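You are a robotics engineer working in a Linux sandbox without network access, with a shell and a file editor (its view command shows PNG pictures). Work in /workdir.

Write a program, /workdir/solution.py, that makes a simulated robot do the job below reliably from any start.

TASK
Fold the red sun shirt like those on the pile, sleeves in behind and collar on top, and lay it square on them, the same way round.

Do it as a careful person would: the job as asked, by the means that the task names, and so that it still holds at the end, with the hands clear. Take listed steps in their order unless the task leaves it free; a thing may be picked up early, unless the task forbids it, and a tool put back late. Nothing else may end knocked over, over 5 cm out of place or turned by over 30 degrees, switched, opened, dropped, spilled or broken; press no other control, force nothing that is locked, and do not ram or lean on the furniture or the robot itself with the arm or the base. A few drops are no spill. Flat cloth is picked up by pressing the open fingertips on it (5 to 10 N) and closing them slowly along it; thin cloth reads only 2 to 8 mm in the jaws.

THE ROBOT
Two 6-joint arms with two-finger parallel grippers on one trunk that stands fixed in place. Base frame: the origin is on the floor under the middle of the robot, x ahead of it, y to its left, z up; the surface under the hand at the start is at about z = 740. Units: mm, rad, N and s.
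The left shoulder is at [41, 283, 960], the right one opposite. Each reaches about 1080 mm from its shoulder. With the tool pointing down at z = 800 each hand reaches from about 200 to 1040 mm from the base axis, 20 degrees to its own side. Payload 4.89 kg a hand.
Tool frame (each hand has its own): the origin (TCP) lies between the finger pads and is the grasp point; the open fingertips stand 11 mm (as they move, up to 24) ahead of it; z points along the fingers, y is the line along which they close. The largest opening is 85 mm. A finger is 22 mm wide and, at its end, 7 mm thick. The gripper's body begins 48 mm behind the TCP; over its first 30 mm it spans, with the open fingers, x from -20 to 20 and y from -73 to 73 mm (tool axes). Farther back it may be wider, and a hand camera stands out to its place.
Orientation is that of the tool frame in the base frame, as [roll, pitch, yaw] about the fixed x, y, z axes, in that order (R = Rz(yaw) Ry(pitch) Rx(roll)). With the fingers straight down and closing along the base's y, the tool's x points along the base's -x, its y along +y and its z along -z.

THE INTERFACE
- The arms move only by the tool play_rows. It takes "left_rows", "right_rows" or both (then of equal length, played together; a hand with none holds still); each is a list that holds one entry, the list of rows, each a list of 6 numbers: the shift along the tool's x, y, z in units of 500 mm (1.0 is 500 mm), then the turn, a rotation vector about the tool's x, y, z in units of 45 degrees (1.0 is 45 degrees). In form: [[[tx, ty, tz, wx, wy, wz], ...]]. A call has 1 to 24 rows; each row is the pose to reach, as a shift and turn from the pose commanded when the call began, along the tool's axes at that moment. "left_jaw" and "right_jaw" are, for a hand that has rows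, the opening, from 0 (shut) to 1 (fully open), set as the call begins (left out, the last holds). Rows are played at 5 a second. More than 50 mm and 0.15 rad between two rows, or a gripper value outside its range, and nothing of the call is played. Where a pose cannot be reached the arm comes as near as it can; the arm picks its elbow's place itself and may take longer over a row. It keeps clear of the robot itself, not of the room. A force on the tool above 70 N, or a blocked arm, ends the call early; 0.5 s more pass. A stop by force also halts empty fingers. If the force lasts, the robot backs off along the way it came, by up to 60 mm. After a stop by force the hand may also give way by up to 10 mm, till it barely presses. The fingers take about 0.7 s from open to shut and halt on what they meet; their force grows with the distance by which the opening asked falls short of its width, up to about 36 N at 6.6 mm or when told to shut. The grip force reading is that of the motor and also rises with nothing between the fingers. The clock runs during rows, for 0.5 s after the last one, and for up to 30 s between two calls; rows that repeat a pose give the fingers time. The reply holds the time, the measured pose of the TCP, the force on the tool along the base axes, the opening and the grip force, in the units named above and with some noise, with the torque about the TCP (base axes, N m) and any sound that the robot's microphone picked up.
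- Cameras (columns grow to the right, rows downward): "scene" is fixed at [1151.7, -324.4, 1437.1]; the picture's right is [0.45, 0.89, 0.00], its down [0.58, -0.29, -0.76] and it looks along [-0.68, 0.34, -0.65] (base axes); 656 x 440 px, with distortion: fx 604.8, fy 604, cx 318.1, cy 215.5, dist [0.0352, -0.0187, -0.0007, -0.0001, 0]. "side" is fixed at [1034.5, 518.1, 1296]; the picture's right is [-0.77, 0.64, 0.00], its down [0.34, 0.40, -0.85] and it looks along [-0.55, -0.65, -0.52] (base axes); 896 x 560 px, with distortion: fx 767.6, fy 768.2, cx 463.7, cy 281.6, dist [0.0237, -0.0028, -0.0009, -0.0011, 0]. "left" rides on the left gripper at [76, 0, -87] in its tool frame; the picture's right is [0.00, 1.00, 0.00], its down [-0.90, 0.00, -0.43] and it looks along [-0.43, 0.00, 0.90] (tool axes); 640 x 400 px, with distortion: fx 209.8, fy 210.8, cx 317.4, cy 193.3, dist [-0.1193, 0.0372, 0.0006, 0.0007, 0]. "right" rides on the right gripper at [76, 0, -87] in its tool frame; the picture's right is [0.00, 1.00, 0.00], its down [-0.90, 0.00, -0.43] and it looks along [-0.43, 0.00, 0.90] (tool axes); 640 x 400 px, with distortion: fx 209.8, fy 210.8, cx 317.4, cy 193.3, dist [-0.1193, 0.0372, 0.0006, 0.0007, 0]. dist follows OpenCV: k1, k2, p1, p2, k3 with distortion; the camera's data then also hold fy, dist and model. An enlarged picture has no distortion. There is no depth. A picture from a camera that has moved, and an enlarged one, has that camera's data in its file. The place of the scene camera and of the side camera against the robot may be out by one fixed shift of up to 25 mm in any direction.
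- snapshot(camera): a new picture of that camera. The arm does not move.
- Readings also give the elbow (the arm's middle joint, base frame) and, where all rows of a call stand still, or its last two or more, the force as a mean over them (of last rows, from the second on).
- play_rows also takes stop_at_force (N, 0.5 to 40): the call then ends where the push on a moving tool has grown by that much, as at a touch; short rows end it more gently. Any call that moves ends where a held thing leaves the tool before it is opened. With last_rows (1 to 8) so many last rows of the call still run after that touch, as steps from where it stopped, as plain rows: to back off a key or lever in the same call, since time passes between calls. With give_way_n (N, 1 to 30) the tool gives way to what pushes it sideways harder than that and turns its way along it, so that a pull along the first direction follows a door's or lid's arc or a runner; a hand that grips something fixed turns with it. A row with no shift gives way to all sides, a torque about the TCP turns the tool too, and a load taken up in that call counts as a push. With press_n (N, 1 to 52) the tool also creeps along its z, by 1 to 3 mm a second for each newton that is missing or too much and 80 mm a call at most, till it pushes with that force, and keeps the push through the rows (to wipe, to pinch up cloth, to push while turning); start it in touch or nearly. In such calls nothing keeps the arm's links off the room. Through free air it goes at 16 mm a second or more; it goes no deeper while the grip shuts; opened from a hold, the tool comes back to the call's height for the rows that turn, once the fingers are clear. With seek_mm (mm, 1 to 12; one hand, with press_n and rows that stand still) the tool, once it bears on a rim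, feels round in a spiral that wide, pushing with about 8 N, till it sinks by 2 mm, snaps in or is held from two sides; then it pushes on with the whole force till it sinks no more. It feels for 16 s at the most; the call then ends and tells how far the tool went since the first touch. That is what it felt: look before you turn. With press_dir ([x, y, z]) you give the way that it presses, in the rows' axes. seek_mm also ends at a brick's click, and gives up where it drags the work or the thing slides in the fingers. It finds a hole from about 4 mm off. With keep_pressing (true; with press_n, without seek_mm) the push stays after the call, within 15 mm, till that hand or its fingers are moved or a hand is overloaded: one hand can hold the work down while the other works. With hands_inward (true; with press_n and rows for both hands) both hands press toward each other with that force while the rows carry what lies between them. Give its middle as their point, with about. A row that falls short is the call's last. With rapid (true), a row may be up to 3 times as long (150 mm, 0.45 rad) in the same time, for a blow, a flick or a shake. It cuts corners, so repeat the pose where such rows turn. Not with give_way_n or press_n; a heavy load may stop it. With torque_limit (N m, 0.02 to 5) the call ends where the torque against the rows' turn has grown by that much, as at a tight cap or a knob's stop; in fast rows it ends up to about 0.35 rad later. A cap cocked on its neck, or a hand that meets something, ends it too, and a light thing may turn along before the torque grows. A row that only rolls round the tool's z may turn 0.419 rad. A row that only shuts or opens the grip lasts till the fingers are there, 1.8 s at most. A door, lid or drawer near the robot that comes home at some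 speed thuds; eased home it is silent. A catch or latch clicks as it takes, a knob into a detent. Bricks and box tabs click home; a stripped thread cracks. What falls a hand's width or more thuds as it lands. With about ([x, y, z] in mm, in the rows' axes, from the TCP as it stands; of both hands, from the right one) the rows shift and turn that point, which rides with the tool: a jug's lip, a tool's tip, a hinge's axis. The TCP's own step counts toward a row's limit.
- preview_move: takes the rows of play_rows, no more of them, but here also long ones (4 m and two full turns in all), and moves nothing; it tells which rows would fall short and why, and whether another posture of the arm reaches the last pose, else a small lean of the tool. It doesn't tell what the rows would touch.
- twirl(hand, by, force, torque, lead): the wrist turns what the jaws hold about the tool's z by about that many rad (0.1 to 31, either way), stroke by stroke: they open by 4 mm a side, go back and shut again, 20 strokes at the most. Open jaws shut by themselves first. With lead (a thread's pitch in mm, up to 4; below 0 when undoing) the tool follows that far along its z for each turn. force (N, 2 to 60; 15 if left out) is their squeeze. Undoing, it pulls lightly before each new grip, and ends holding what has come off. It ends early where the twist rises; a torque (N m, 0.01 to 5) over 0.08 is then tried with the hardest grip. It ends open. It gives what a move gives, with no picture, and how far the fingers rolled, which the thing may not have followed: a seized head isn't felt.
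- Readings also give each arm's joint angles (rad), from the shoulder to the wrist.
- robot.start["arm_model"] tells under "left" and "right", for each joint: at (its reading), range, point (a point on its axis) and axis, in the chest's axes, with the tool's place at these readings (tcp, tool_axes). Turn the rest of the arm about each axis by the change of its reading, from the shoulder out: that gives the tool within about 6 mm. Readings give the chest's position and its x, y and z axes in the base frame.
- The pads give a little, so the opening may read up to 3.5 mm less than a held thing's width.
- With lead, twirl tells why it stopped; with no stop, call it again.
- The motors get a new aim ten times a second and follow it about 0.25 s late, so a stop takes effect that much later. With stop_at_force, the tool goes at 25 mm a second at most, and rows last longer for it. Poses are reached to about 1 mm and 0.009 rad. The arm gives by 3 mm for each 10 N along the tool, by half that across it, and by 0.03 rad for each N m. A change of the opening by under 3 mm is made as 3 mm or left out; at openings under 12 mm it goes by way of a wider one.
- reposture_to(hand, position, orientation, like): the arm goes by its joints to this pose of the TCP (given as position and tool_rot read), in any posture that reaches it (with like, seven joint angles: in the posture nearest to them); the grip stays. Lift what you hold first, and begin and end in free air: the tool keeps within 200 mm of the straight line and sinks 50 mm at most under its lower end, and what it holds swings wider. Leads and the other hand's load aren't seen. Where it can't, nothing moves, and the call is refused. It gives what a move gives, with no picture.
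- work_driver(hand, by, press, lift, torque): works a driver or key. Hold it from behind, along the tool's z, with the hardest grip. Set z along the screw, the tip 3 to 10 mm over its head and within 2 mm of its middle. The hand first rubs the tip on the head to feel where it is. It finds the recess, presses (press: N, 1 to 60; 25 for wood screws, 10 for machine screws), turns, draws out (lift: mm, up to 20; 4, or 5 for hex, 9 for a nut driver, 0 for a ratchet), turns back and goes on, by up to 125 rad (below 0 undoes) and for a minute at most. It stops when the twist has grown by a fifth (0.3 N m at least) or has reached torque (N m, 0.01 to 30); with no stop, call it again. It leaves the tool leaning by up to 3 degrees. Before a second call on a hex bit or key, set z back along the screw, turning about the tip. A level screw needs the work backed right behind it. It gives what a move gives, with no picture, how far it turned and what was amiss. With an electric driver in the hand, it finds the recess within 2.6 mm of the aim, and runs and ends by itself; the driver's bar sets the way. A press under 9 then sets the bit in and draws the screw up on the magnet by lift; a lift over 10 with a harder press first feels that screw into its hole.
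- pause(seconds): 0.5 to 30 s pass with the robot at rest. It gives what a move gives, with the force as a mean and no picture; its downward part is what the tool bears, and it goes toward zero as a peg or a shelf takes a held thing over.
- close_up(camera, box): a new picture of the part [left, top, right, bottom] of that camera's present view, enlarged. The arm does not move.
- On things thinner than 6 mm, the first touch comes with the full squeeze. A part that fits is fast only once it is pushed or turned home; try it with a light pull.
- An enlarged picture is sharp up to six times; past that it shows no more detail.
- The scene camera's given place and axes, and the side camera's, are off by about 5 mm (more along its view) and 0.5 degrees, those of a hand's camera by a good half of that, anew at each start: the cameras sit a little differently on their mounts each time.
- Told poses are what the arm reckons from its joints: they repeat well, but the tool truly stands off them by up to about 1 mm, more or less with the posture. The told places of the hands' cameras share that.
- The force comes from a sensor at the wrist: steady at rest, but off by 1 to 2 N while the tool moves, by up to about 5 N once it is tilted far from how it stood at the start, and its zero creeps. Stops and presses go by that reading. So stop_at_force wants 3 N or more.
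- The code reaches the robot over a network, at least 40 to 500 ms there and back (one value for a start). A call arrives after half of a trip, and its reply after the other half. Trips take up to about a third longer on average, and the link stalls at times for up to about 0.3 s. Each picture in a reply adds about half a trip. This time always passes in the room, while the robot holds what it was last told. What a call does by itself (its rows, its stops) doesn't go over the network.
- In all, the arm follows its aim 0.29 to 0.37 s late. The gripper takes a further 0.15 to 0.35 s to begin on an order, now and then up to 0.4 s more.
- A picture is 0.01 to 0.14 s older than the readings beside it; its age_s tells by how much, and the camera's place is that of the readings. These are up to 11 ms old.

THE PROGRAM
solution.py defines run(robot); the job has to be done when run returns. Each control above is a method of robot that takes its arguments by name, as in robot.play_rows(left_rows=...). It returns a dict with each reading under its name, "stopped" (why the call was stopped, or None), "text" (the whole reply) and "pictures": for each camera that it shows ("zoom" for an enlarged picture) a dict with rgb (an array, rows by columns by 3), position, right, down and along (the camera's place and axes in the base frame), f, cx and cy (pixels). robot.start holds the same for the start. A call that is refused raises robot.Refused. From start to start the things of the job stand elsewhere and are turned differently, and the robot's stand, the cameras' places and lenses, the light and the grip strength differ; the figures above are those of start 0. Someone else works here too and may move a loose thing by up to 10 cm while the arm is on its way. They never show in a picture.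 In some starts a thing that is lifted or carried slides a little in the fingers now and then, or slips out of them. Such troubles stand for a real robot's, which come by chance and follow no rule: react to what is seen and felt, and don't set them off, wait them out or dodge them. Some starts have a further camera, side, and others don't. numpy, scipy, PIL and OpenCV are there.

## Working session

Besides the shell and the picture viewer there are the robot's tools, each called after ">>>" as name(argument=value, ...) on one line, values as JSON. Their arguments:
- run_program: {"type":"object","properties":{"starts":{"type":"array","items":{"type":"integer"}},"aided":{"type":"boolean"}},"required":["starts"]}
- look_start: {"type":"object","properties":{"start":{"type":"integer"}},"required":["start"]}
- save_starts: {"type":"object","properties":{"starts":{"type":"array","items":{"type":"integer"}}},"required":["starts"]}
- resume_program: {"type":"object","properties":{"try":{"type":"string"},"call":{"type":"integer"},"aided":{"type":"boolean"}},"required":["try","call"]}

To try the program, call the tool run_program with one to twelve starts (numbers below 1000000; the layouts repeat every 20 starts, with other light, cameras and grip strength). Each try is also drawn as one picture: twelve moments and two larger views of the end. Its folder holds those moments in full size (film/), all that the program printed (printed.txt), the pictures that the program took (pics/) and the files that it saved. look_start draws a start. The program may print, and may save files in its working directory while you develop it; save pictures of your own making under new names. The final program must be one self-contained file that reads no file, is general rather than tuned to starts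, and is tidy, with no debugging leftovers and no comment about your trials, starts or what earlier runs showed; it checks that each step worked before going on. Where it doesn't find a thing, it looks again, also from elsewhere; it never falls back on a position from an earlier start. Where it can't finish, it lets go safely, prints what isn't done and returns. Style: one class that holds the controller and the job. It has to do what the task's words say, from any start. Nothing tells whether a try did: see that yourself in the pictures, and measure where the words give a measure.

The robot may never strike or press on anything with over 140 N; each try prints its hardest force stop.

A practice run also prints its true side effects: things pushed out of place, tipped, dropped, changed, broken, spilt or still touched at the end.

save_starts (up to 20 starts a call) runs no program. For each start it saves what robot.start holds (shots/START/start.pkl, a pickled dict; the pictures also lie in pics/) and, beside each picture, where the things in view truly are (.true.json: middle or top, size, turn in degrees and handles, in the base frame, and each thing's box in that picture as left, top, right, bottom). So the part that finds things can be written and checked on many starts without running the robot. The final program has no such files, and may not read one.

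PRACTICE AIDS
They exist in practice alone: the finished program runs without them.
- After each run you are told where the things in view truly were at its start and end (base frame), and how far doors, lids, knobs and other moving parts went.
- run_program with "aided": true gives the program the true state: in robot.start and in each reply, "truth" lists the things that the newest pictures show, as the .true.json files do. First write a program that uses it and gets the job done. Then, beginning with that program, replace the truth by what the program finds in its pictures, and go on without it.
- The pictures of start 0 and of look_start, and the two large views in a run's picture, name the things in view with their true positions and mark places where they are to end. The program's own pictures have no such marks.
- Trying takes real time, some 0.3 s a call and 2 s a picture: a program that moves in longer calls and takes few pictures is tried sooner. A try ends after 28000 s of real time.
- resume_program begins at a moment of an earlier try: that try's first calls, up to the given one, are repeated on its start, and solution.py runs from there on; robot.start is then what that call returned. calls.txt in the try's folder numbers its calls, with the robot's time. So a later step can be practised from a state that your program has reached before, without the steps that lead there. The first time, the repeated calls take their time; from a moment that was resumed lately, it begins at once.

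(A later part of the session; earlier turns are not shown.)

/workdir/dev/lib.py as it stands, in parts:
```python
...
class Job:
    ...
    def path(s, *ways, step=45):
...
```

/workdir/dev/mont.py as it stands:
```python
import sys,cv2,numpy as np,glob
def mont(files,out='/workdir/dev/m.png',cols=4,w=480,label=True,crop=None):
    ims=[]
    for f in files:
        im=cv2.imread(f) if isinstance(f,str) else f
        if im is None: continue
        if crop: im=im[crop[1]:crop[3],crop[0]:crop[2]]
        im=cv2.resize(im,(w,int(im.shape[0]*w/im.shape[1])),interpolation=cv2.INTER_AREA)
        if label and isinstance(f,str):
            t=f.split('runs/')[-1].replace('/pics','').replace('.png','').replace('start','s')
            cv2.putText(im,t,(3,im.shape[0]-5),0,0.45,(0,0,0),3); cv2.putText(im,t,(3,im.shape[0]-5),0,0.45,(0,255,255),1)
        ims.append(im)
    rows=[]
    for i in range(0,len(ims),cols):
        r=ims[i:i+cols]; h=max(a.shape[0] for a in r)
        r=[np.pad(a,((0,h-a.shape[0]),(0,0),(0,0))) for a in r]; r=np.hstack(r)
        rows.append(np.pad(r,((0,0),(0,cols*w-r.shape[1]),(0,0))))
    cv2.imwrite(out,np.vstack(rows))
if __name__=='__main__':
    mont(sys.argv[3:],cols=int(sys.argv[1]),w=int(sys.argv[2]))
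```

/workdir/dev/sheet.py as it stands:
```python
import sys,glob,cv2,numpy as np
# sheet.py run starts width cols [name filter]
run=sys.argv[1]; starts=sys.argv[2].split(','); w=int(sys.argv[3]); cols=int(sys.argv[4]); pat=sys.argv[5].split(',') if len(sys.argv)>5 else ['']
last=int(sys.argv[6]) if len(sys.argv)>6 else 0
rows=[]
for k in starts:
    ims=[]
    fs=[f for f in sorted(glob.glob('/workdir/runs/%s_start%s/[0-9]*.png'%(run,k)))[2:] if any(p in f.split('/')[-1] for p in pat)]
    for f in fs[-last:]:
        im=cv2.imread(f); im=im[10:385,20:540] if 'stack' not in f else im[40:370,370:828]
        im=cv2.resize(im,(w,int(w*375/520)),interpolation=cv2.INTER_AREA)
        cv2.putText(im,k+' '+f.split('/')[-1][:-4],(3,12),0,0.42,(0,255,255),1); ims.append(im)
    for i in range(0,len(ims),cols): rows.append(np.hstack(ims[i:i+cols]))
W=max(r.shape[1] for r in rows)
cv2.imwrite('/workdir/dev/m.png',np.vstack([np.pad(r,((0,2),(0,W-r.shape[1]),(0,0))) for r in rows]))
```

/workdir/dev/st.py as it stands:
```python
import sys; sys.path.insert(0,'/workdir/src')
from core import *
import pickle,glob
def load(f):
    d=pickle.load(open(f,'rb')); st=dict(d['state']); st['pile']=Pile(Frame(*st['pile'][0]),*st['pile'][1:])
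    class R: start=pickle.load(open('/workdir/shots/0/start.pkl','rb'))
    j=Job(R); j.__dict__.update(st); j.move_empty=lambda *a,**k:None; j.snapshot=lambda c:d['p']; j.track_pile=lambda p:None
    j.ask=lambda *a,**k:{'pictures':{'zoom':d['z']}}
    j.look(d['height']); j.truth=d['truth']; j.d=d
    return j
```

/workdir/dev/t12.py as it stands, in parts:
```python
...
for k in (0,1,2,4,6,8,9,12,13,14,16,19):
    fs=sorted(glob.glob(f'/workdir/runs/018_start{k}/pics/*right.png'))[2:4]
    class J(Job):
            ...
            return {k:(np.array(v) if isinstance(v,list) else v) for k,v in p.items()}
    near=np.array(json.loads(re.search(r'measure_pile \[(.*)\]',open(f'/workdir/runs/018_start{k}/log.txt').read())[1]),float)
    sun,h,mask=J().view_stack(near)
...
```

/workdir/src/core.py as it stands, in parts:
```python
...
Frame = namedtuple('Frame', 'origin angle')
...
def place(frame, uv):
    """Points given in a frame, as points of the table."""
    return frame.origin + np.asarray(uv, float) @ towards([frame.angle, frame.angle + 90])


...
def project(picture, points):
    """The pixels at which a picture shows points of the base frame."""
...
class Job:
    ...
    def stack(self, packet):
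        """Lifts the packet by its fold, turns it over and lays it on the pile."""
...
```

>>> run_program(starts=[0,1,2,4,6,8,9,12,13,14,16,19], aided=true)

```text
start 0: the program ran to its end; ended at 331 s after 138 calls; force stops 0; side effects: none; picture: runs/022_start0/film.png
truly, at the start (base frame, mm): red sun shirt middle [822.0, 9.0, 766.0], its own corners (two of the hem, then the upper outer ends) [[840.0, 1.0, 741.0], [806.0, 60.0, 741.0], [784.0, 96.0, 745.0], [888.0, -64.0, 741.0]], the middle of its top edge [822.0, 124.0, 741.0], 24% lying open; folded sun shirt middle [832.0, -353.0, 771.0], turned -72.0 degrees; folded sun shirt middle [845.0, -353.0, 750.0], turned -74.0 degrees
truly, at the end (base frame, mm): red sun shirt middle [825.0, -347.0, 800.0], its own corners (two of the hem, then the upper outer ends) [[871.0, -305.0, 787.0], [879.0, -335.0, 787.0], [840.0, -329.0, 799.0], [853.0, -322.0, 812.0]], the middle of its top edge [940.0, -306.0, 787.0], 26% lying open; folded sun shirt middle [831.0, -353.0, 771.0], turned -72.0 degrees; folded sun shirt middle [845.0, -353.0, 750.0], turned -74.0 degrees

start 1: the program ran to its end; ended at 323 s after 134 calls; force stops 0; side effects: none; picture: runs/022_start1/film.png
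truly, at the start (base frame, mm): red sun shirt middle [822.0, 9.0, 766.0], its own corners (two of the hem, then the upper outer ends) [[840.0, 1.0, 741.0], [806.0, 60.0, 741.0], [784.0, 96.0, 745.0], [888.0, -64.0, 741.0]], the middle of its top edge [822.0, 124.0, 741.0], 24% lying open; folded sun shirt middle [831.0, -305.0, 771.0], turned -92.0 degrees; folded sun shirt middle [842.0, -315.0, 750.0], turned -94.0 degrees
truly, at the end (base frame, mm): red sun shirt middle [821.0, -306.0, 802.0], its own corners (two of the hem, then the upper outer ends) [[907.0, -295.0, 787.0], [920.0, -316.0, 784.0], [833.0, -294.0, 807.0], [867.0, -367.0, 807.0]], the middle of its top edge [934.0, -306.0, 790.0], 23% lying open; folded sun shirt middle [830.0, -305.0, 771.0], turned -92.0 degrees; folded sun shirt middle [841.0, -315.0, 750.0], turned -94.0 degrees

start 2: the program ran to its end; ended at 429 s after 172 calls; force stops 0; side effects: none; picture: runs/022_start2/film.png
truly, at the start (base frame, mm): red sun shirt middle [822.0, 9.0, 766.0], its own corners (two of the hem, then the upper outer ends) [[840.0, 1.0, 741.0], [806.0, 60.0, 741.0], [784.0, 96.0, 745.0], [888.0, -64.0, 741.0]], the middle of its top edge [822.0, 124.0, 741.0], 24% lying open
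truly, at the end (base frame, mm): red sun shirt middle [760.0, 146.0, 746.0], its own corners (two of the hem, then the upper outer ends) [[965.0, -17.0, 744.0], [969.0, 291.0, 749.0], [681.0, 305.0, 769.0], [677.0, -85.0, 752.0]], the middle of its top edge [739.0, 163.0, 746.0], 72% lying open; folded sun shirt middle [881.0, -309.0, 771.0], turned -121.0 degrees; folded sun shirt middle [884.0, -316.0, 750.0], turned -124.0 degrees

start 4: the program ran to its end; ended at 290 s after 135 calls; force stops 0; side effects: none; picture: runs/022_start4/film.png
truly, at the start (base frame, mm): red sun shirt middle [822.0, 9.0, 766.0], its own corners (two of the hem, then the upper outer ends) [[840.0, 1.0, 741.0], [806.0, 60.0, 741.0], [784.0, 96.0, 745.0], [888.0, -64.0, 741.0]], the middle of its top edge [822.0, 124.0, 741.0], 24% lying open; folded sun shirt middle [816.0, -356.0, 771.0], turned -72.0 degrees; folded sun shirt middle [829.0, -356.0, 750.0], turned -74.0 degrees
truly, at the end (base frame, mm): red sun shirt middle [802.0, -352.0, 800.0], its own corners (two of the hem, then the upper outer ends) [[872.0, -271.0, 791.0], [886.0, -327.0, 785.0], [846.0, -326.0, 819.0], [808.0, -370.0, 809.0]], the middle of its top edge [899.0, -304.0, 797.0], 25% lying open; folded sun shirt middle [816.0, -356.0, 771.0], turned -72.0 degrees; folded sun shirt middle [829.0, -356.0, 750.0], turned -74.0 degrees

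start 6: the program ran to its end; ended at 383 s after 149 calls; force stops 0; side effects: none; picture: runs/022_start6/film.png
truly, at the start (base frame, mm): red sun shirt middle [822.0, 9.0, 766.0], its own corners (two of the hem, then the upper outer ends) [[840.0, 1.0, 741.0], [806.0, 60.0, 741.0], [784.0, 96.0, 745.0], [888.0, -64.0, 741.0]], the middle of its top edge [822.0, 124.0, 741.0], 24% lying open; folded sun shirt middle [859.0, -299.0, 771.0], turned -83.0 degrees; folded sun shirt middle [873.0, -301.0, 750.0], turned -86.0 degrees
truly, at the end (base frame, mm): red sun shirt middle [849.0, -295.0, 799.0], its own corners (two of the hem, then the upper outer ends) [[927.0, -246.0, 787.0], [935.0, -288.0, 785.0], [880.0, -318.0, 797.0], [908.0, -252.0, 806.0]], the middle of its top edge [956.0, -270.0, 783.0], 25% lying open; folded sun shirt middle [859.0, -299.0, 771.0], turned -83.0 degrees; folded sun shirt middle [873.0, -301.0, 750.0], turned -86.0 degrees

start 8: the program ran to its end; ended at 314 s after 123 calls; force stops 0; side effects: none; picture: runs/022_start8/film.png
truly, at the start (base frame, mm): red sun shirt middle [822.0, 9.0, 766.0], its own corners (two of the hem, then the upper outer ends) [[840.0, 1.0, 741.0], [806.0, 60.0, 741.0], [784.0, 96.0, 745.0], [888.0, -64.0, 741.0]], the middle of its top edge [822.0, 124.0, 741.0], 24% lying open; folded sun shirt middle [810.0, -255.0, 771.0], turned -63.0 degrees; folded sun shirt middle [823.0, -261.0, 750.0], turned -65.0 degrees
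truly, at the end (base frame, mm): red sun shirt middle [819.0, -251.0, 801.0], its own corners (two of the hem, then the upper outer ends) [[838.0, -203.0, 784.0], [905.0, -266.0, 785.0], [877.0, -282.0, 806.0], [856.0, -182.0, 788.0]], the middle of its top edge [926.0, -207.0, 796.0], 26% lying open; folded sun shirt middle [807.0, -256.0, 771.0], turned -62.0 degrees; folded sun shirt middle [819.0, -261.0, 750.0], turned -65.0 degrees

start 9: the program ran to its end; ended at 472 s after 206 calls; force stops 0; side effects: none; picture: runs/022_start9/film.png
truly, at the start (base frame, mm): red sun shirt middle [822.0, 9.0, 766.0], its own corners (two of the hem, then the upper outer ends) [[840.0, 1.0, 741.0], [806.0, 60.0, 741.0], [784.0, 96.0, 745.0], [888.0, -64.0, 741.0]], the middle of its top edge [822.0, 124.0, 741.0], 24% lying open; folded sun shirt middle [842.0, -252.0, 771.0], turned -75.0 degrees; folded sun shirt middle [855.0, -251.0, 750.0], turned -78.0 degrees
truly, at the end (base frame, mm): red sun shirt middle [836.0, -242.0, 801.0], its own corners (two of the hem, then the upper outer ends) [[886.0, -190.0, 786.0], [912.0, -256.0, 783.0], [859.0, -273.0, 792.0], [841.0, -205.0, 808.0]], the middle of its top edge [944.0, -210.0, 788.0], 24% lying open; folded sun shirt middle [841.0, -252.0, 771.0], turned -75.0 degrees; folded sun shirt middle [855.0, -251.0, 750.0], turned -78.0 degrees

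start 12: the program ran to its end; ended at 305 s after 120 calls; force stops 0; side effects: none; picture: runs/022_start12/film.png
truly, at the start (base frame, mm): red sun shirt middle [822.0, 9.0, 766.0], its own corners (two of the hem, then the upper outer ends) [[840.0, 1.0, 741.0], [806.0, 60.0, 741.0], [784.0, 96.0, 745.0], [888.0, -64.0, 741.0]], the middle of its top edge [822.0, 124.0, 741.0], 24% lying open; folded sun shirt middle [856.0, -261.0, 771.0], turned -115.0 degrees; folded sun shirt middle [860.0, -268.0, 750.0], turned -117.0 degrees
truly, at the end (base frame, mm): red sun shirt middle [860.0, -255.0, 799.0], its own corners (two of the hem, then the upper outer ends) [[906.0, -231.0, 791.0], [891.0, -317.0, 783.0], [934.0, -325.0, 784.0], [862.0, -263.0, 813.0]], the middle of its top edge [974.0, -299.0, 775.0], 25% lying open; folded sun shirt middle [854.0, -260.0, 771.0], turned -115.0 degrees; folded sun shirt middle [858.0, -266.0, 750.0], turned -117.0 degrees

start 13: the program ran to its end; ended at 405 s after 168 calls; force stops 0; side effects: none; picture: runs/022_start13/film.png
truly, at the start (base frame, mm): red sun shirt middle [822.0, 9.0, 766.0], its own corners (two of the hem, then the upper outer ends) [[840.0, 1.0, 741.0], [806.0, 60.0, 741.0], [784.0, 96.0, 745.0], [888.0, -64.0, 741.0]], the middle of its top edge [822.0, 124.0, 741.0], 24% lying open
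truly, at the end (base frame, mm): red sun shirt middle [767.0, 198.0, 746.0], its own corners (two of the hem, then the upper outer ends) [[954.0, 10.0, 750.0], [981.0, 311.0, 742.0], [659.0, 421.0, 746.0], [683.0, -25.0, 747.0]], the middle of its top edge [750.0, 215.0, 746.0], 72% lying open; folded sun shirt middle [908.0, -233.0, 771.0], turned -74.0 degrees; folded sun shirt middle [921.0, -232.0, 750.0], turned -76.0 degrees

start 14: the program ran to its end; ended at 326 s after 134 calls; force stops 0; side effects: none; picture: runs/022_start14/film.png
truly, at the start (base frame, mm): red sun shirt middle [822.0, 9.0, 766.0], its own corners (two of the hem, then the upper outer ends) [[840.0, 1.0, 741.0], [806.0, 60.0, 741.0], [784.0, 96.0, 745.0], [888.0, -64.0, 741.0]], the middle of its top edge [822.0, 124.0, 741.0], 24% lying open; folded sun shirt middle [804.0, -246.0, 771.0], turned -78.0 degrees; folded sun shirt middle [818.0, -245.0, 750.0], turned -80.0 degrees
truly, at the end (base frame, mm): red sun shirt middle [796.0, -235.0, 799.0], its own corners (two of the hem, then the upper outer ends) [[877.0, -172.0, 783.0], [885.0, -235.0, 788.0], [835.0, -195.0, 809.0], [792.0, -229.0, 812.0]], the middle of its top edge [905.0, -192.0, 800.0], 24% lying open; folded sun shirt middle [804.0, -246.0, 771.0], turned -78.0 degrees; folded sun shirt middle [818.0, -245.0, 750.0], turned -80.0 degrees

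start 16: the program ran to its end; ended at 306 s after 135 calls; force stops 0; side effects: none; picture: runs/022_start16/film.png
truly, at the start (base frame, mm): red sun shirt middle [822.0, 9.0, 766.0], its own corners (two of the hem, then the upper outer ends) [[840.0, 1.0, 741.0], [806.0, 60.0, 741.0], [784.0, 96.0, 745.0], [888.0, -64.0, 741.0]], the middle of its top edge [822.0, 124.0, 741.0], 24% lying open; folded sun shirt middle [926.0, -302.0, 771.0], turned -107.0 degrees
truly, at the end (base frame, mm): red sun shirt middle [918.0, -297.0, 798.0], its own corners (two of the hem, then the upper outer ends) [[1006.0, -303.0, 786.0], [1002.0, -330.0, 787.0], [925.0, -298.0, 791.0], [923.0, -315.0, 801.0]], the middle of its top edge [1031.0, -338.0, 792.0], 24% lying open; folded sun shirt middle [924.0, -301.0, 771.0], turned -107.0 degrees; folded sun shirt middle [930.0, -311.0, 750.0], turned -110.0 degrees

start 19: the program ran to its end; ended at 331 s after 147 calls; force stops 0; side effects: none; picture: runs/022_start19/film.png
truly, at the start (base frame, mm): red sun shirt middle [822.0, 9.0, 766.0], its own corners (two of the hem, then the upper outer ends) [[840.0, 1.0, 741.0], [806.0, 60.0, 741.0], [784.0, 96.0, 745.0], [888.0, -64.0, 741.0]], the middle of its top edge [822.0, 124.0, 741.0], 24% lying open; folded sun shirt middle [893.0, -248.0, 771.0], turned -122.0 degrees; folded sun shirt middle [896.0, -256.0, 750.0], turned -124.0 degrees
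truly, at the end (base frame, mm): red sun shirt middle [883.0, -242.0, 800.0], its own corners (two of the hem, then the upper outer ends) [[967.0, -257.0, 783.0], [928.0, -307.0, 794.0], [844.0, -341.0, 795.0], [899.0, -269.0, 820.0]], the middle of its top edge [997.0, -298.0, 785.0], 26% lying open; folded sun shirt middle [893.0, -248.0, 771.0], turned -122.0 degrees; folded sun shirt middle [896.0, -256.0, 750.0], turned -124.0 degrees
```

```bash
cd /workdir
cat > dev/ends.py <<'EOF'
import sys; sys.path.insert(0,'/workdir/src')
from core import *
import glob,json,re,ast
from geo import load
from mont import mont
run=sys.argv[1]; ims=[]
for d in sorted(glob.glob(f'/workdir/runs/{run}_start*'),key=lambda d:int(d.split('start')[1])):
    log=open(d+'/log.txt').read(); k=d.split('start')[1]
    st=re.findall(r'STACK \((\[.*?\]), (.*?), np.float64\((.*?)\)',log)
    if '> stack' not in log: continue
    sun=Frame(np.array(json.loads(st[0][0]),float),float(st[0][1])); h=float(st[-1][2])
    fs=sorted(glob.glob(d+'/pics/*right.png'))[-2:]
    P=[{k:(np.array(v) if isinstance(v,list) else v) for k,v in load(f).items()} for f in fs]
    uu,vv=np.meshgrid(np.arange(200,-120,-.8),np.arange(150,-150,-.8),indexing='ij'); xy=place(sun,np.stack([uu,vv],-1))
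    px=project(P[1],np.concatenate([xy,np.full(xy.shape[:2]+(1,),740+h-10)],-1)).astype('f4')
    im=np.ascontiguousarray(cv2.remap(P[1]['rgb'],px[...,0],px[...,1],cv2.INTER_CUBIC)[...,::-1])
    q=lambda u,v:(int((150-v)/.8),int((200-u)/.8))
    cv2.rectangle(im,q(155,93),q(-74,-96),(0,255,0),1); cv2.drawMarker(im,q(0,0),(255,0,0),0,8)
    cv2.putText(im,k+' h%.0f'%(h-float(st[0][2])),(3,14),0,.5,(0,255,255),1); ims.append(im)
mont(ims,cols=int(sys.argv[2]) if len(sys.argv)>2 else 5,w=int(sys.argv[3]) if len(sys.argv)>3 else 375)
EOF
cd dev; python3 ends.py 022; cd ..; for k in 0 1 2 4 6 8 9 12 13 14 16 19; do echo "$k: $(grep "^LOOK\|TROUBLE" runs/022_start$k/log.txt | awk '{if($1=="TROUBLE")printf "[%s %s %s %s] ",$2,$3,$4,$5; else if($7=="hem") printf "hem(%s) ",$10; else printf "%s ",$7}') $(grep ^END runs/022_start$k/log.txt | sed 's/np.float64//g; s/\(\.[0-9]\)[0-9]*/\1/g; s/edges.*//')"; done; grep -h ^TRUTH runs/022_start0/log.txt
```

```text
0: None strip pair pair turn hem(0.90) fold fold fold  END t 331.0 size ((231.0), (175.5), (0.7)) 
1: None strip pair hem(-0.00) turn hem(0.91) fold fold fold  END t 323.2 size ((222.9), (156.4), (18.4)) 
2: None strip pair hem(-0.14) turn [the fingers caught no] None strip pair pair turn hem(0.08)  END t 428.7 size None 
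4: None strip pair hem(-0.06) turn hem(0.91) fold fold fold  END t 290.1 size ((215.9), (179.7), (13.8)) 
6: None strip pair pair hem(0.25) turn hem(0.86) fold fold fold  END t 382.9 size ((223.5), (172.0), (5.1)) 
8: None strip pair turn hem(0.89) fold fold fold  END t 314.1 size ((237.8), (163.9), (9.6)) 
9: None strip pair [a move ended early] None strip pair strip pair pair turn hem(0.92) fold fold fold  END t 471.5 size ((234.7), (178.0), (17.2)) 
12: None strip pair turn hem(0.92) fold fold fold  END t 305.3 size ((237.6), (170.5), (-0.3)) 
13: None strip pair hem(0.15) turn [the fingers caught no] None strip pair pair strip pair  END t 404.7 size None 
14: None strip pair hem(-0.17) turn hem(0.87) fold fold fold  END t 325.4 size ((218.6), (162.5), (10.8)) 
16: None strip pair hem(0.09) turn hem(0.94) fold fold fold  END t 306.4 size ((217.4), (164.9), (0.7)) 
19: None strip pair hem(0.08) turn hem(0.61) fold fold fold  END t 331.5 size ((220.6), (196.1), (-7.0)) 
TRUTH {'name': 'red sun shirt', 'centre': [825.0, -347.0, 800.0], 'corners': [[935.0, -257.0, 787.0], [705.0, -313.0, 801.0], [761.0, -458.0, 798.0], [958.0, -379.0, 786.0]], 'top_z': 831.0, 'own_corners': [[871.0, -305.0, 787.0], [879.0, -335.0, 787.0], [840.0, -329.0, 799.0], [853.0, -322.0, 812.0]], 'lies_open': 0.26, 'neck': [940.0, -306.0, 787.0]}
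```

View /workdir/dev/m.png

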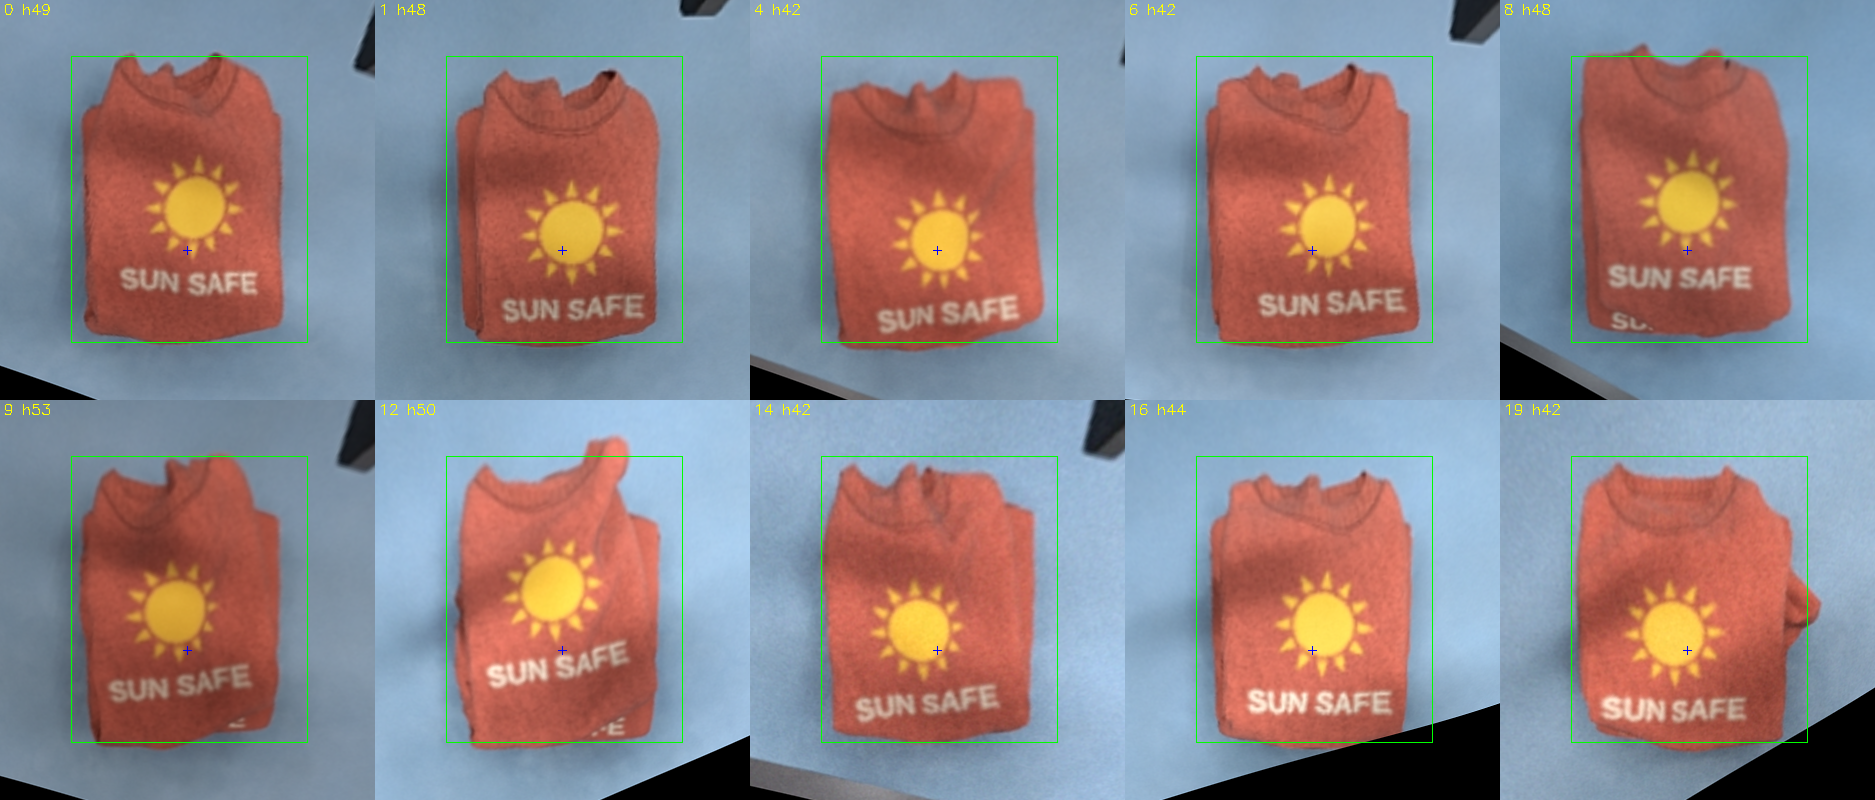

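```bash
cd /workdir; wc -l src/*.py; cat build.sh; cat src/a_head.py
```

```text
   146 src/a_head.py
   256 src/b_vision.py
   612 src/c_job.py
  1014 src/core.py
   110 src/z_dev.py
  2138 total
cd /workdir/src
cat a_head.py b_vision.py c_job.py > core.py
if [ "$1" = dev ]; then cat core.py z_dev.py > ../solution.py; else cp core.py ../solution.py; fi
if [ -n "$2" ]; then sed -i "s#^RESUME = None#RESUME = '/workdir/runs/$2'#" ../solution.py; fi
python3 -m py_compile ../solution.py && wc -l ../solution.py
"""Folds the sun shirt like those on the pile and lays it square on them.

The shirt is opened by its sleeves and then drawn out by its hem, so that it lies flat with its back
up. Its sides are folded in and its hem is folded up to the collar. The packet is lifted by that fold,
turned over and draped onto the pile. After every step a hand's camera tells what came of it.

Lengths are in mm and angles in degrees. On the shirt, u runs from the back of the neck away from the
hem and v runs to the left of that.
"""
from collections import namedtuple

import cv2
import numpy as np
from scipy import ndimage
from scipy.spatial.transform import Rotation

HANDS = ('left', 'right')
TABLE_Z = 740.0
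FINGERTIP = 23.0
FULL_OPENING = 85.0

Frame = namedtuple('Frame', 'origin angle')
Sight = namedtuple('Sight', 'view mask points depth seams front_up')
Sleeve = namedtuple('Sleeve', 'score spot other')
Pile = namedtuple('Pile', 'sun height half_width length corners')


class Trouble(Exception):
    """A step did not go as planned."""


# ----- geometry -----

DOWN = np.diag([-1.0, 1.0, -1.0])


def unit(vector):
    vector = np.asarray(vector, float)
    return vector / np.maximum(np.linalg.norm(vector, axis=-1, keepdims=True), 1e-9)


def distance(a, b):
    return np.linalg.norm(np.subtract(a, b), axis=-1)


def towards(degrees):
    return np.stack([np.cos(np.radians(degrees)), np.sin(np.radians(degrees))], -1)


def bearing(vector):
    return float(np.degrees(np.arctan2(vector[1], vector[0])))


def wrap(degrees, period=360.0):
    return (degrees + period / 2) % period - period / 2


def at(xy, height):
    """The point that stands so high over the table."""
    return np.array([xy[0], xy[1], TABLE_Z + height])


def place(frame, uv):
    """Points given in a frame, as points of the table."""
    return frame.origin + np.asarray(uv, float) @ towards([frame.angle, frame.angle + 90])


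def local(frame, xy):
    """Points of the table, as points in a frame."""
    return (xy - frame.origin) @ towards([frame.angle, frame.angle + 90]).T


def attitude(yaw, lean=(0, 0)):
    """Tool axes: fingers down, turned by yaw, then leaning along the level vector(s) lean."""
    lean = np.radians(np.asarray(lean, float))
    axis = np.stack([lean[..., 1], -lean[..., 0], np.zeros_like(lean[..., 0])], -1)
    return Rotation.from_rotvec(axis).as_matrix() @ Rotation.from_euler('z', yaw, degrees=True).as_matrix() @ DOWN


def yaw_and_lean(axes):
    """The inverse of attitude."""
    lean = unit(axes[:2, 2]) * np.degrees(np.arccos(np.clip(-axes[2, 2], -1, 1)))
    upright = attitude(0, lean) @ DOWN
    return bearing(-(upright.T @ axes)[:2, 0]), lean


# ----- the arms' reach and clearance -----

FORBIDDEN = 20000.0
RADII = np.array([58, 58, 58, 48, 48, 48, 52, 50, 50, 50, 50, 46, 46, 40, 30, 30, 18, 26], float)
LEANS = np.array([(ahead, aside) for ahead in range(-20, 91, 5) for aside in range(-80, 81, 5)
                  if np.hypot(ahead, aside) < 45 or np.hypot(ahead, aside) <= 90 and ahead % 10 == aside % 10 == 0])


def arm_geometry(model, chest):
    """The place of an arm's base and the lengths of its links."""
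    point, axis = np.array(model['point']) + chest, np.array(model['axis'])
    across = axis[1]
    upper, fore = (np.linalg.norm(np.cross(point[b] - point[a], across)) for a, b in ((1, 3), (3, 4)))
    return dict(base=np.array([*point[0, :2], point[1, 2]]), upper=upper, fore=fore,
                shoulder=(point[1] - point[0]) @ across, offset=(point[5] - point[0]) @ across,
                wrist=abs((point[6] - point[5]) @ axis[5]), hand=abs((model['tcp'] + chest - point[5]) @ axis[6]))


def penalty(excess):
    return FORBIDDEN * np.minimum(excess, 1) + 500 * excess


def posture(arm, tip, axes):
    """For fingertips at tip with each of the tool axes given: the arm's strain, and the arm as a chain of balls."""
    x, y, z = axes[..., 0], axes[..., 1], axes[..., 2]
    tcp = tip - FINGERTIP * z
    centre = tcp - arm['hand'] * z
    out = centre - arm['base']
    pan = np.arctan2(out[:, 1], out[:, 0]) - np.arcsin(arm['offset'] / np.hypot(out[:, 0], out[:, 1]).clip(200))
    ahead = np.stack([np.cos(pan), np.sin(pan), 0 * pan], -1)
    across = np.stack([-np.sin(pan), np.cos(pan), 0 * pan], -1)
    link = unit(np.cross(z, across))
    knuckle = centre - arm['wrist'] * link
    wrist = knuckle - arm['offset'] * across
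    far, high = ((wrist - arm['base']) * ahead).sum(-1), wrist[:, 2] - arm['base'][2]
    span = np.hypot(far, high)
    rise = np.arctan2(high, far) + np.arccos(
        np.clip((span ** 2 + arm['upper'] ** 2 - arm['fore'] ** 2) / (2 * span * arm['upper']), -1, 1))
    elbow = arm['base'] + arm['upper'] * (np.cos(rise)[:, None] * ahead + np.sin(rise)[:, None] * [0, 0, 1])
    inner = elbow + arm['shoulder'] * across
    balls = np.stack([inner - 0.25 * (elbow - arm['base']), inner,
                      *(elbow + share * (wrist - elbow) for share in np.linspace(0, 1, 5)),
                      (wrist + knuckle) / 2, knuckle, *(centre + along * z for along in (0, -25, 60, 120)),
                      tcp - 70 * z, tcp - 50 * z + 45 * y, tcp - 50 * z - 45 * y, tcp, tcp + 76 * x - 87 * z], 1)
    slack = arm['upper'] + arm['fore'] - span
    roll = np.degrees(np.arccos(np.clip(-(x * link).sum(-1), -1, 1)))
    over_table = balls[:, :, 2] - RADII - TABLE_Z
    excess = (np.maximum(0, 8 - slack) + np.maximum(0, roll - 165)
              + np.maximum(0, 55 - over_table[:, :11].min(1))
              + np.maximum(0, 4 - over_table[:, [11, 12, 13, 14, 15, 17]].min(1))
              + 100 * np.maximum(0, np.abs((z * across).sum(-1)) - 0.85))
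    return np.maximum(0, 30 - slack) ** 2 + penalty(excess), balls


def crowding(balls, others):
    """The strain of each chain of balls for coming near the other arm's."""
    gap = (distance(balls[:, :, None], others[None, None]) - RADII[:, None] - RADII).min((1, 2))
    return np.maximum(0, 55 - gap) ** 2 + penalty(np.maximum(0, 22 - gap))
```

```bash
cd /workdir; cat src/b_vision.py
```

```text
# ----- pictures, redrawn as plans of the table -----

CELL = 1.5
GRID = np.stack(np.meshgrid(np.arange(560, 1300, CELL), np.arange(-660, 660, CELL), indexing='ij'), -1)
TURNS = 12


def project(picture, points):
    """The pixels at which a picture shows points of the base frame."""
    offset = np.asarray(points, float) - picture['position']
    depth = np.maximum(offset @ picture['along'], 1e-3)
    x, y = offset @ picture['right'] / depth, offset @ picture['down'] / depth
    k1, k2, p1, p2, k3 = picture.get('dist', np.zeros(5))
    r2 = x * x + y * y
    gain = 1 + r2 * (k1 + r2 * (k2 + r2 * k3))
    u = x * gain + 2 * p1 * x * y + p2 * (r2 + 2 * x * x)
    v = y * gain + 2 * p2 * x * y + p1 * (r2 + 2 * y * y)
    return np.stack([picture['f'] * u + picture['cx'], picture.get('fy', picture['f']) * v + picture['cy']], -1)


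def plan_view(picture, height):
    """The picture redrawn on the grid, for things that lie so high over the table."""
    points = np.concatenate([GRID, np.full(GRID.shape[:2] + (1,), TABLE_Z + height)], -1)
    pixels = project(picture, points).astype(np.float32)
    return cv2.remap(picture['rgb'], pixels[..., 0], pixels[..., 1], cv2.INTER_LINEAR).astype(np.float32)


def seen_at(picture, xy, height, plan_height):
    """Where points so high over the table appear in the picture's plan view for another height."""
    eye = np.asarray(picture['position'], float) - at((0, 0), 0)
    return eye[:2] + (xy - eye[:2]) * (eye[2] - plan_height) / (eye[2] - height)


def cells(points):
    return np.clip(np.rint((points - GRID[0, 0]) / CELL).astype(int), 0, np.array(GRID.shape[:2]) - 1)


def lookup(image, points):
    """The image's values at points of the table."""
    index = cells(points)
    return image[..., index[..., 0], index[..., 1]]


def morph(mask, how, radius):
    disc = cv2.getStructuringElement(cv2.MORPH_ELLIPSE, (2 * int(radius / CELL) + 1,) * 2)
    return cv2.morphologyEx(mask.astype(np.uint8), how, disc) > 0


def hull_mask(points):
    mask = np.zeros(GRID.shape[:2], np.uint8)
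    return cv2.fillConvexPoly(mask, cv2.convexHull(cells(points)[:, ::-1].astype(np.int32)), 1) > 0


def blobs(mask, least):
    """The parts of a mask that cover at least so many square mm, largest first."""
    labels, _ = ndimage.label(mask)
    sizes = np.bincount(labels.ravel())[1:] * CELL ** 2
    return [labels == k + 1 for k in np.argsort(-sizes) if sizes[k] >= least]


def colours(view):
    """Masks of the red cloth and of its yellow print."""
    r, g, b = view[..., 0], view[..., 1], view[..., 2]
    red = (r - g > 0.14 * r + 4) & (r - b > 0.16 * r + 4) & (g - b < 0.7 * (r - g))
    yellow = (g - b > 0.1 * g + 6) & (g - b >= 0.7 * (r - g)) & (r > 0.9 * g) & morph(red, cv2.MORPH_CLOSE, 40)
    return red, yellow


def cloth_mask(view):
    red, yellow = colours(view)
    return morph(ndimage.binary_fill_holes(morph(red | yellow, cv2.MORPH_CLOSE, 4)), cv2.MORPH_OPEN, 2)


def table_edges(view):
    """The x of the table's near edge and the y of its left edge, by the step in colour there; or None."""
    x, y = GRID[:, 0, 0], GRID[0, :, 1]
    bare = np.where((morph(view.sum(2) > 0, cv2.MORPH_ERODE, 6) & ~cloth_mask(view))[..., None], view, np.nan)
    edges = []
    for places, band in ((x[x < 760], bare[x < 760][:, np.abs(y - 250) < 150]),
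                         (y[y > 400], bare[np.abs(x - 850) < 150][:, y > 400].swapaxes(0, 1))):
        steps = np.median(np.nan_to_num(distance(band[8:], band[:-8])), 1)
        if steps.max() < 40:
            return None
        edges.append(np.median(places[4:-4][steps > 0.8 * steps.max()]))
    return edges


def find_suns(view):
    """The middles of the printed suns that show whole, or nearly so."""
    discs = blobs(morph(colours(view)[1], cv2.MORPH_OPEN, 6), 900)
    return [GRID[disc].mean(0) for disc in discs if disc.sum() * CELL ** 2 < 4500]


def find_print(view, near, within):
    """The frame of a shirt's print: the sun's middle, and the way to the collar by the lettering; or None."""
    suns = [sun for sun in find_suns(view) if distance(sun, near) < within]
    if not suns:
        return None
    sun = min(suns, key=lambda middle: distance(middle, near))
    face = morph(cloth_mask(view), cv2.MORPH_ERODE, 3) & (distance(GRID, sun) < 100)
    blue = view[..., 2]
    letters = GRID[face & (blue > 1.5 * np.median(blue[face]) + 10) & (distance(GRID, sun) > 45)]
    if len(letters) * CELL ** 2 < 250:
        return None
    across = np.linalg.svd(letters - letters.mean(0), full_matrices=False)[2][1]
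    return Frame(sun, bearing(across * np.sign(across @ (sun - letters.mean(0)))))


def depth_map(mask):
    """How far each cell lies inside the mask's outline; below zero outside."""
    inside, outside = (cv2.distanceTransform(part.astype(np.uint8), cv2.DIST_L2, 5) for part in (mask, ~mask))
    return CELL * np.where(mask, inside - 0.5, 0.5 - outside)


def seam_maps(view, depth):
    """For each of TURNS directions, how plainly (0 to 1) a thin dark line runs that way at each cell."""
    inner = (depth > 3).astype(np.float32)
    light = np.log(view[..., 0] + view[..., 1] + 10)
    filled = cv2.GaussianBlur(light * inner, (0, 0), 2) / (cv2.GaussianBlur(inner, (0, 0), 2) + 1e-4)
    light = np.where(inner > 0, light, filled)
    offsets = np.stack(np.mgrid[-10:11, -10:11], -1) * CELL
    maps = []
    for angle in np.arange(TURNS) * 180 / TURNS:
        along, across = offsets @ towards(angle) / 6.0, offsets @ towards(angle + 90) / 1.6
        bell = np.exp(-(along ** 2 + across ** 2) / 2)
        kernel = bell * (across ** 2 - (bell * across ** 2).sum() / bell.sum()) / bell.sum()
        maps.append(np.clip((cv2.filter2D(light, -1, kernel) - 0.012) / 0.012, 0, 1) * (depth > 6))
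    return np.array(maps, np.float32)


def make_sight(view, mask):
    depth = depth_map(mask)
    front_up = (colours(view)[1] & (depth > 3)).sum() * CELL ** 2 > 200
    return Sight(view, mask, GRID[mask], depth, seam_maps(view, depth), front_up)


# ----- the shirt's pattern, and finding its parts -----

def line(*corners):
    """Points about 8 mm apart along a chain of corners."""
    pieces = [np.linspace(a, b, max(2, int(distance(a, b) / 8)), endpoint=False) for a, b in zip(corners, corners[1:])]
    return np.concatenate(pieces + [[corners[-1]]])


COLLAR_U, SUN_U, HEM_U = 13.0, -143.0, -425.0
MIRROR = np.array([1, -1])
COLLAR = line((8, -58), (11, -50), (2, -28), (0, 0), (2, 28), (11, 50), (8, 58))
SHOULDER = line((3, 64), (-26, 124))
SIDE = line((-195, 157), (-380, 157))
FLAT = ((COLLAR, 7), (SHOULDER, 8), (SHOULDER * MIRROR, 8), (SIDE, 14), (SIDE * MIRROR, 14))


def corner(points, angle, depth=26.0):
    """A spot just inside the cloth where it reaches farthest in a direction."""
    tip = points[np.argmax(points @ towards(angle))]
    return points[distance(points, tip) < depth].mean(0)


def outline(mask):
    """The mask's outline as evenly spaced points, 3 mm apart."""
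    contours = cv2.findContours(mask.astype(np.uint8), cv2.RETR_EXTERNAL, cv2.CHAIN_APPROX_NONE)[0]
    index = max(contours, key=len)[:, 0]
    ring = ndimage.gaussian_filter1d(GRID[index[:, 1], index[:, 0]], 1.5, axis=0, mode='wrap')
    run = np.cumsum(distance(ring, np.roll(ring, 1, 0)))
    return np.stack([np.interp(np.arange(run[0], run[-1], 3.0), run, ring[:, k]) for k in (0, 1)], -1)


def set_down(points, origins, firsts, seconds):
    """Points of a pattern, set down at each origin with that origin's two axes."""
    return origins[:, None] + points[:, :1] * firsts[:, None] + points[:, 1:] * seconds[:, None]


def on_edge(sight, points, slack):
    """The share of each line of points that lies on the cloth's outline."""
    return np.exp(-(lookup(sight.depth, points) / slack) ** 2).mean(-1)


def on_seam(sight, points, slack):
    """The share of each line of points that has a seam running along it."""
    ahead = unit(np.gradient(points, axis=-2))
    turn = np.rint(np.arctan2(ahead[..., 1], ahead[..., 0]) / np.pi * TURNS).astype(int) % TURNS
    index = cells(points + np.arange(-slack, slack + 0.1, CELL)[:, None, None, None] * ahead[..., ::-1] * MIRROR)
    return sight.seams[turn, index[..., 0], index[..., 1]].max(0).mean(-1)


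def find_sleeves(sight):
    """The likeliest sleeves that lie out over the table, best first.

    A sleeve is a square corner of the outline with a stitched cuff on one side and the armhole behind it.
    Each is given by the upper end of its cuff, and with the place where the other would lie on a flat shirt."""
    ring = outline(sight.mask)
    tips = np.concatenate([ring, ring])
    cuffs, tops = (np.concatenate([unit(np.roll(ring, way * steps, 0) - ring) for way in (1, -1)])
                   for steps in (22, -38))

    def edge(slack, *corners):
        return on_edge(sight, set_down(line(*corners), tips, cuffs, tops), slack)

    def seam(slack, *corners):
        return on_seam(sight, set_down(line(*corners), tips, cuffs, tops), slack)

    opening = np.degrees(np.arccos(np.clip((cuffs * tops).sum(1), -1, 1)))
    armhole = np.maximum(seam(12, (8, 131), (43, 121), (70, 99), (88, 72)),
                         0.8 * seam(12, (6, 126), (40, 98), (68, 68), (84, 42)))
    score = (np.exp(-((opening - 86) / 28) ** 4) * (lookup(sight.depth, tips + 40 * (cuffs + tops)) > 0)
             * edge(6, (0, 0), (90, 0)) * edge(9, (0, 0), (0, 133)) * seam(4.5, (10, 12), (75, 12))
             * (0.4 + 0.6 * edge(14, (96, 8), (100, 36))) * (0.2 + 0.8 * armhole)
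             * (1 - 0.7 * seam(15, (12, 45), (55, 38))) * (1 - 0.7 * seam(6, (115, 12), (150, 12))))
    found = []
    for _ in range(2):
        best = np.argmax(score)
        tip, cuff, top = tips[best], cuffs[best], tops[best]
        found.append(Sleeve(score[best], tip + 15 * cuff + 14 * top, tip + 290 * cuff + 385 * top))
        score = np.where(distance(tips, tips[best]) < 130, 0, score)
    return found


def find_hem(sight, facing):
    """How well a whole, straight hem faces about that way, and the way that it faces."""
    best = 0.0, facing
    for angle in facing + np.arange(-40, 41, 10):
        left, right = (sight.points[np.argmax(sight.points @ towards(angle + off))] for off in (45, -45))
        width = distance(left, right)
        if 255 < width < 345:
            frame = Frame(right, bearing(left - right))
            body = place(frame, line((25, 30), (25, 130), (width - 25, 130), (width - 25, 30)))
            score = (on_edge(sight, place(frame, line((0, 0), (width, 0))), 22)
                     * on_seam(sight, place(frame, line((25, 10), (width - 25, 10)))[None], 15)[0]
                     * (lookup(sight.depth, body) > 0).mean() ** 3)
            best = max(best, (score, frame.angle - 90))
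    return best


def fit_outlines(sight, frame, outlines, reach, swing):
    """The frame nearby in which the outlines (points, slack) lie best on the cloth's, and how well each does."""
    for shrink in (1.0, 0.2):
        steps = np.linspace(-shrink, shrink, 15)
        shifts = np.stack(np.meshgrid(steps * reach, steps * reach, steps * swing), -1).reshape(-1, 3)
        origins, angles = frame.origin + shifts[:, :2], frame.angle + shifts[:, 2]
        fits = np.array([on_edge(sight, set_down(points, origins, towards(angles), towards(angles + 90)), slack)
                         for points, slack in outlines])
        best = np.argmax(fits.sum(0))
        frame = Frame(origins[best], angles[best])
    return frame, fits[:, best]


def fit_flat(sight):
    """The frame of a shirt that lies flat with its collar away from the robot, and how well (0 to 1) it lies."""
    far = sight.points[sight.points[:, 0] > sight.points[:, 0].max() - 50]
    frame, fits = fit_outlines(sight, Frame(np.array([far[:, 0].max() - 20, far[:, 1].mean()]), 0), FLAT, 45, 21)
    u, v = local(frame, sight.points).T
    hem = u[np.abs(v) < 100].min(initial=0)
    creases = lookup(sight.seams, place(frame, np.stack(np.mgrid[-220:-45:3, -75:76:3], -1))).max(0).mean()
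    return frame, min(fits.min(), 1 - abs(hem - HEM_U) / 90, 1 - 5 * creases)
```

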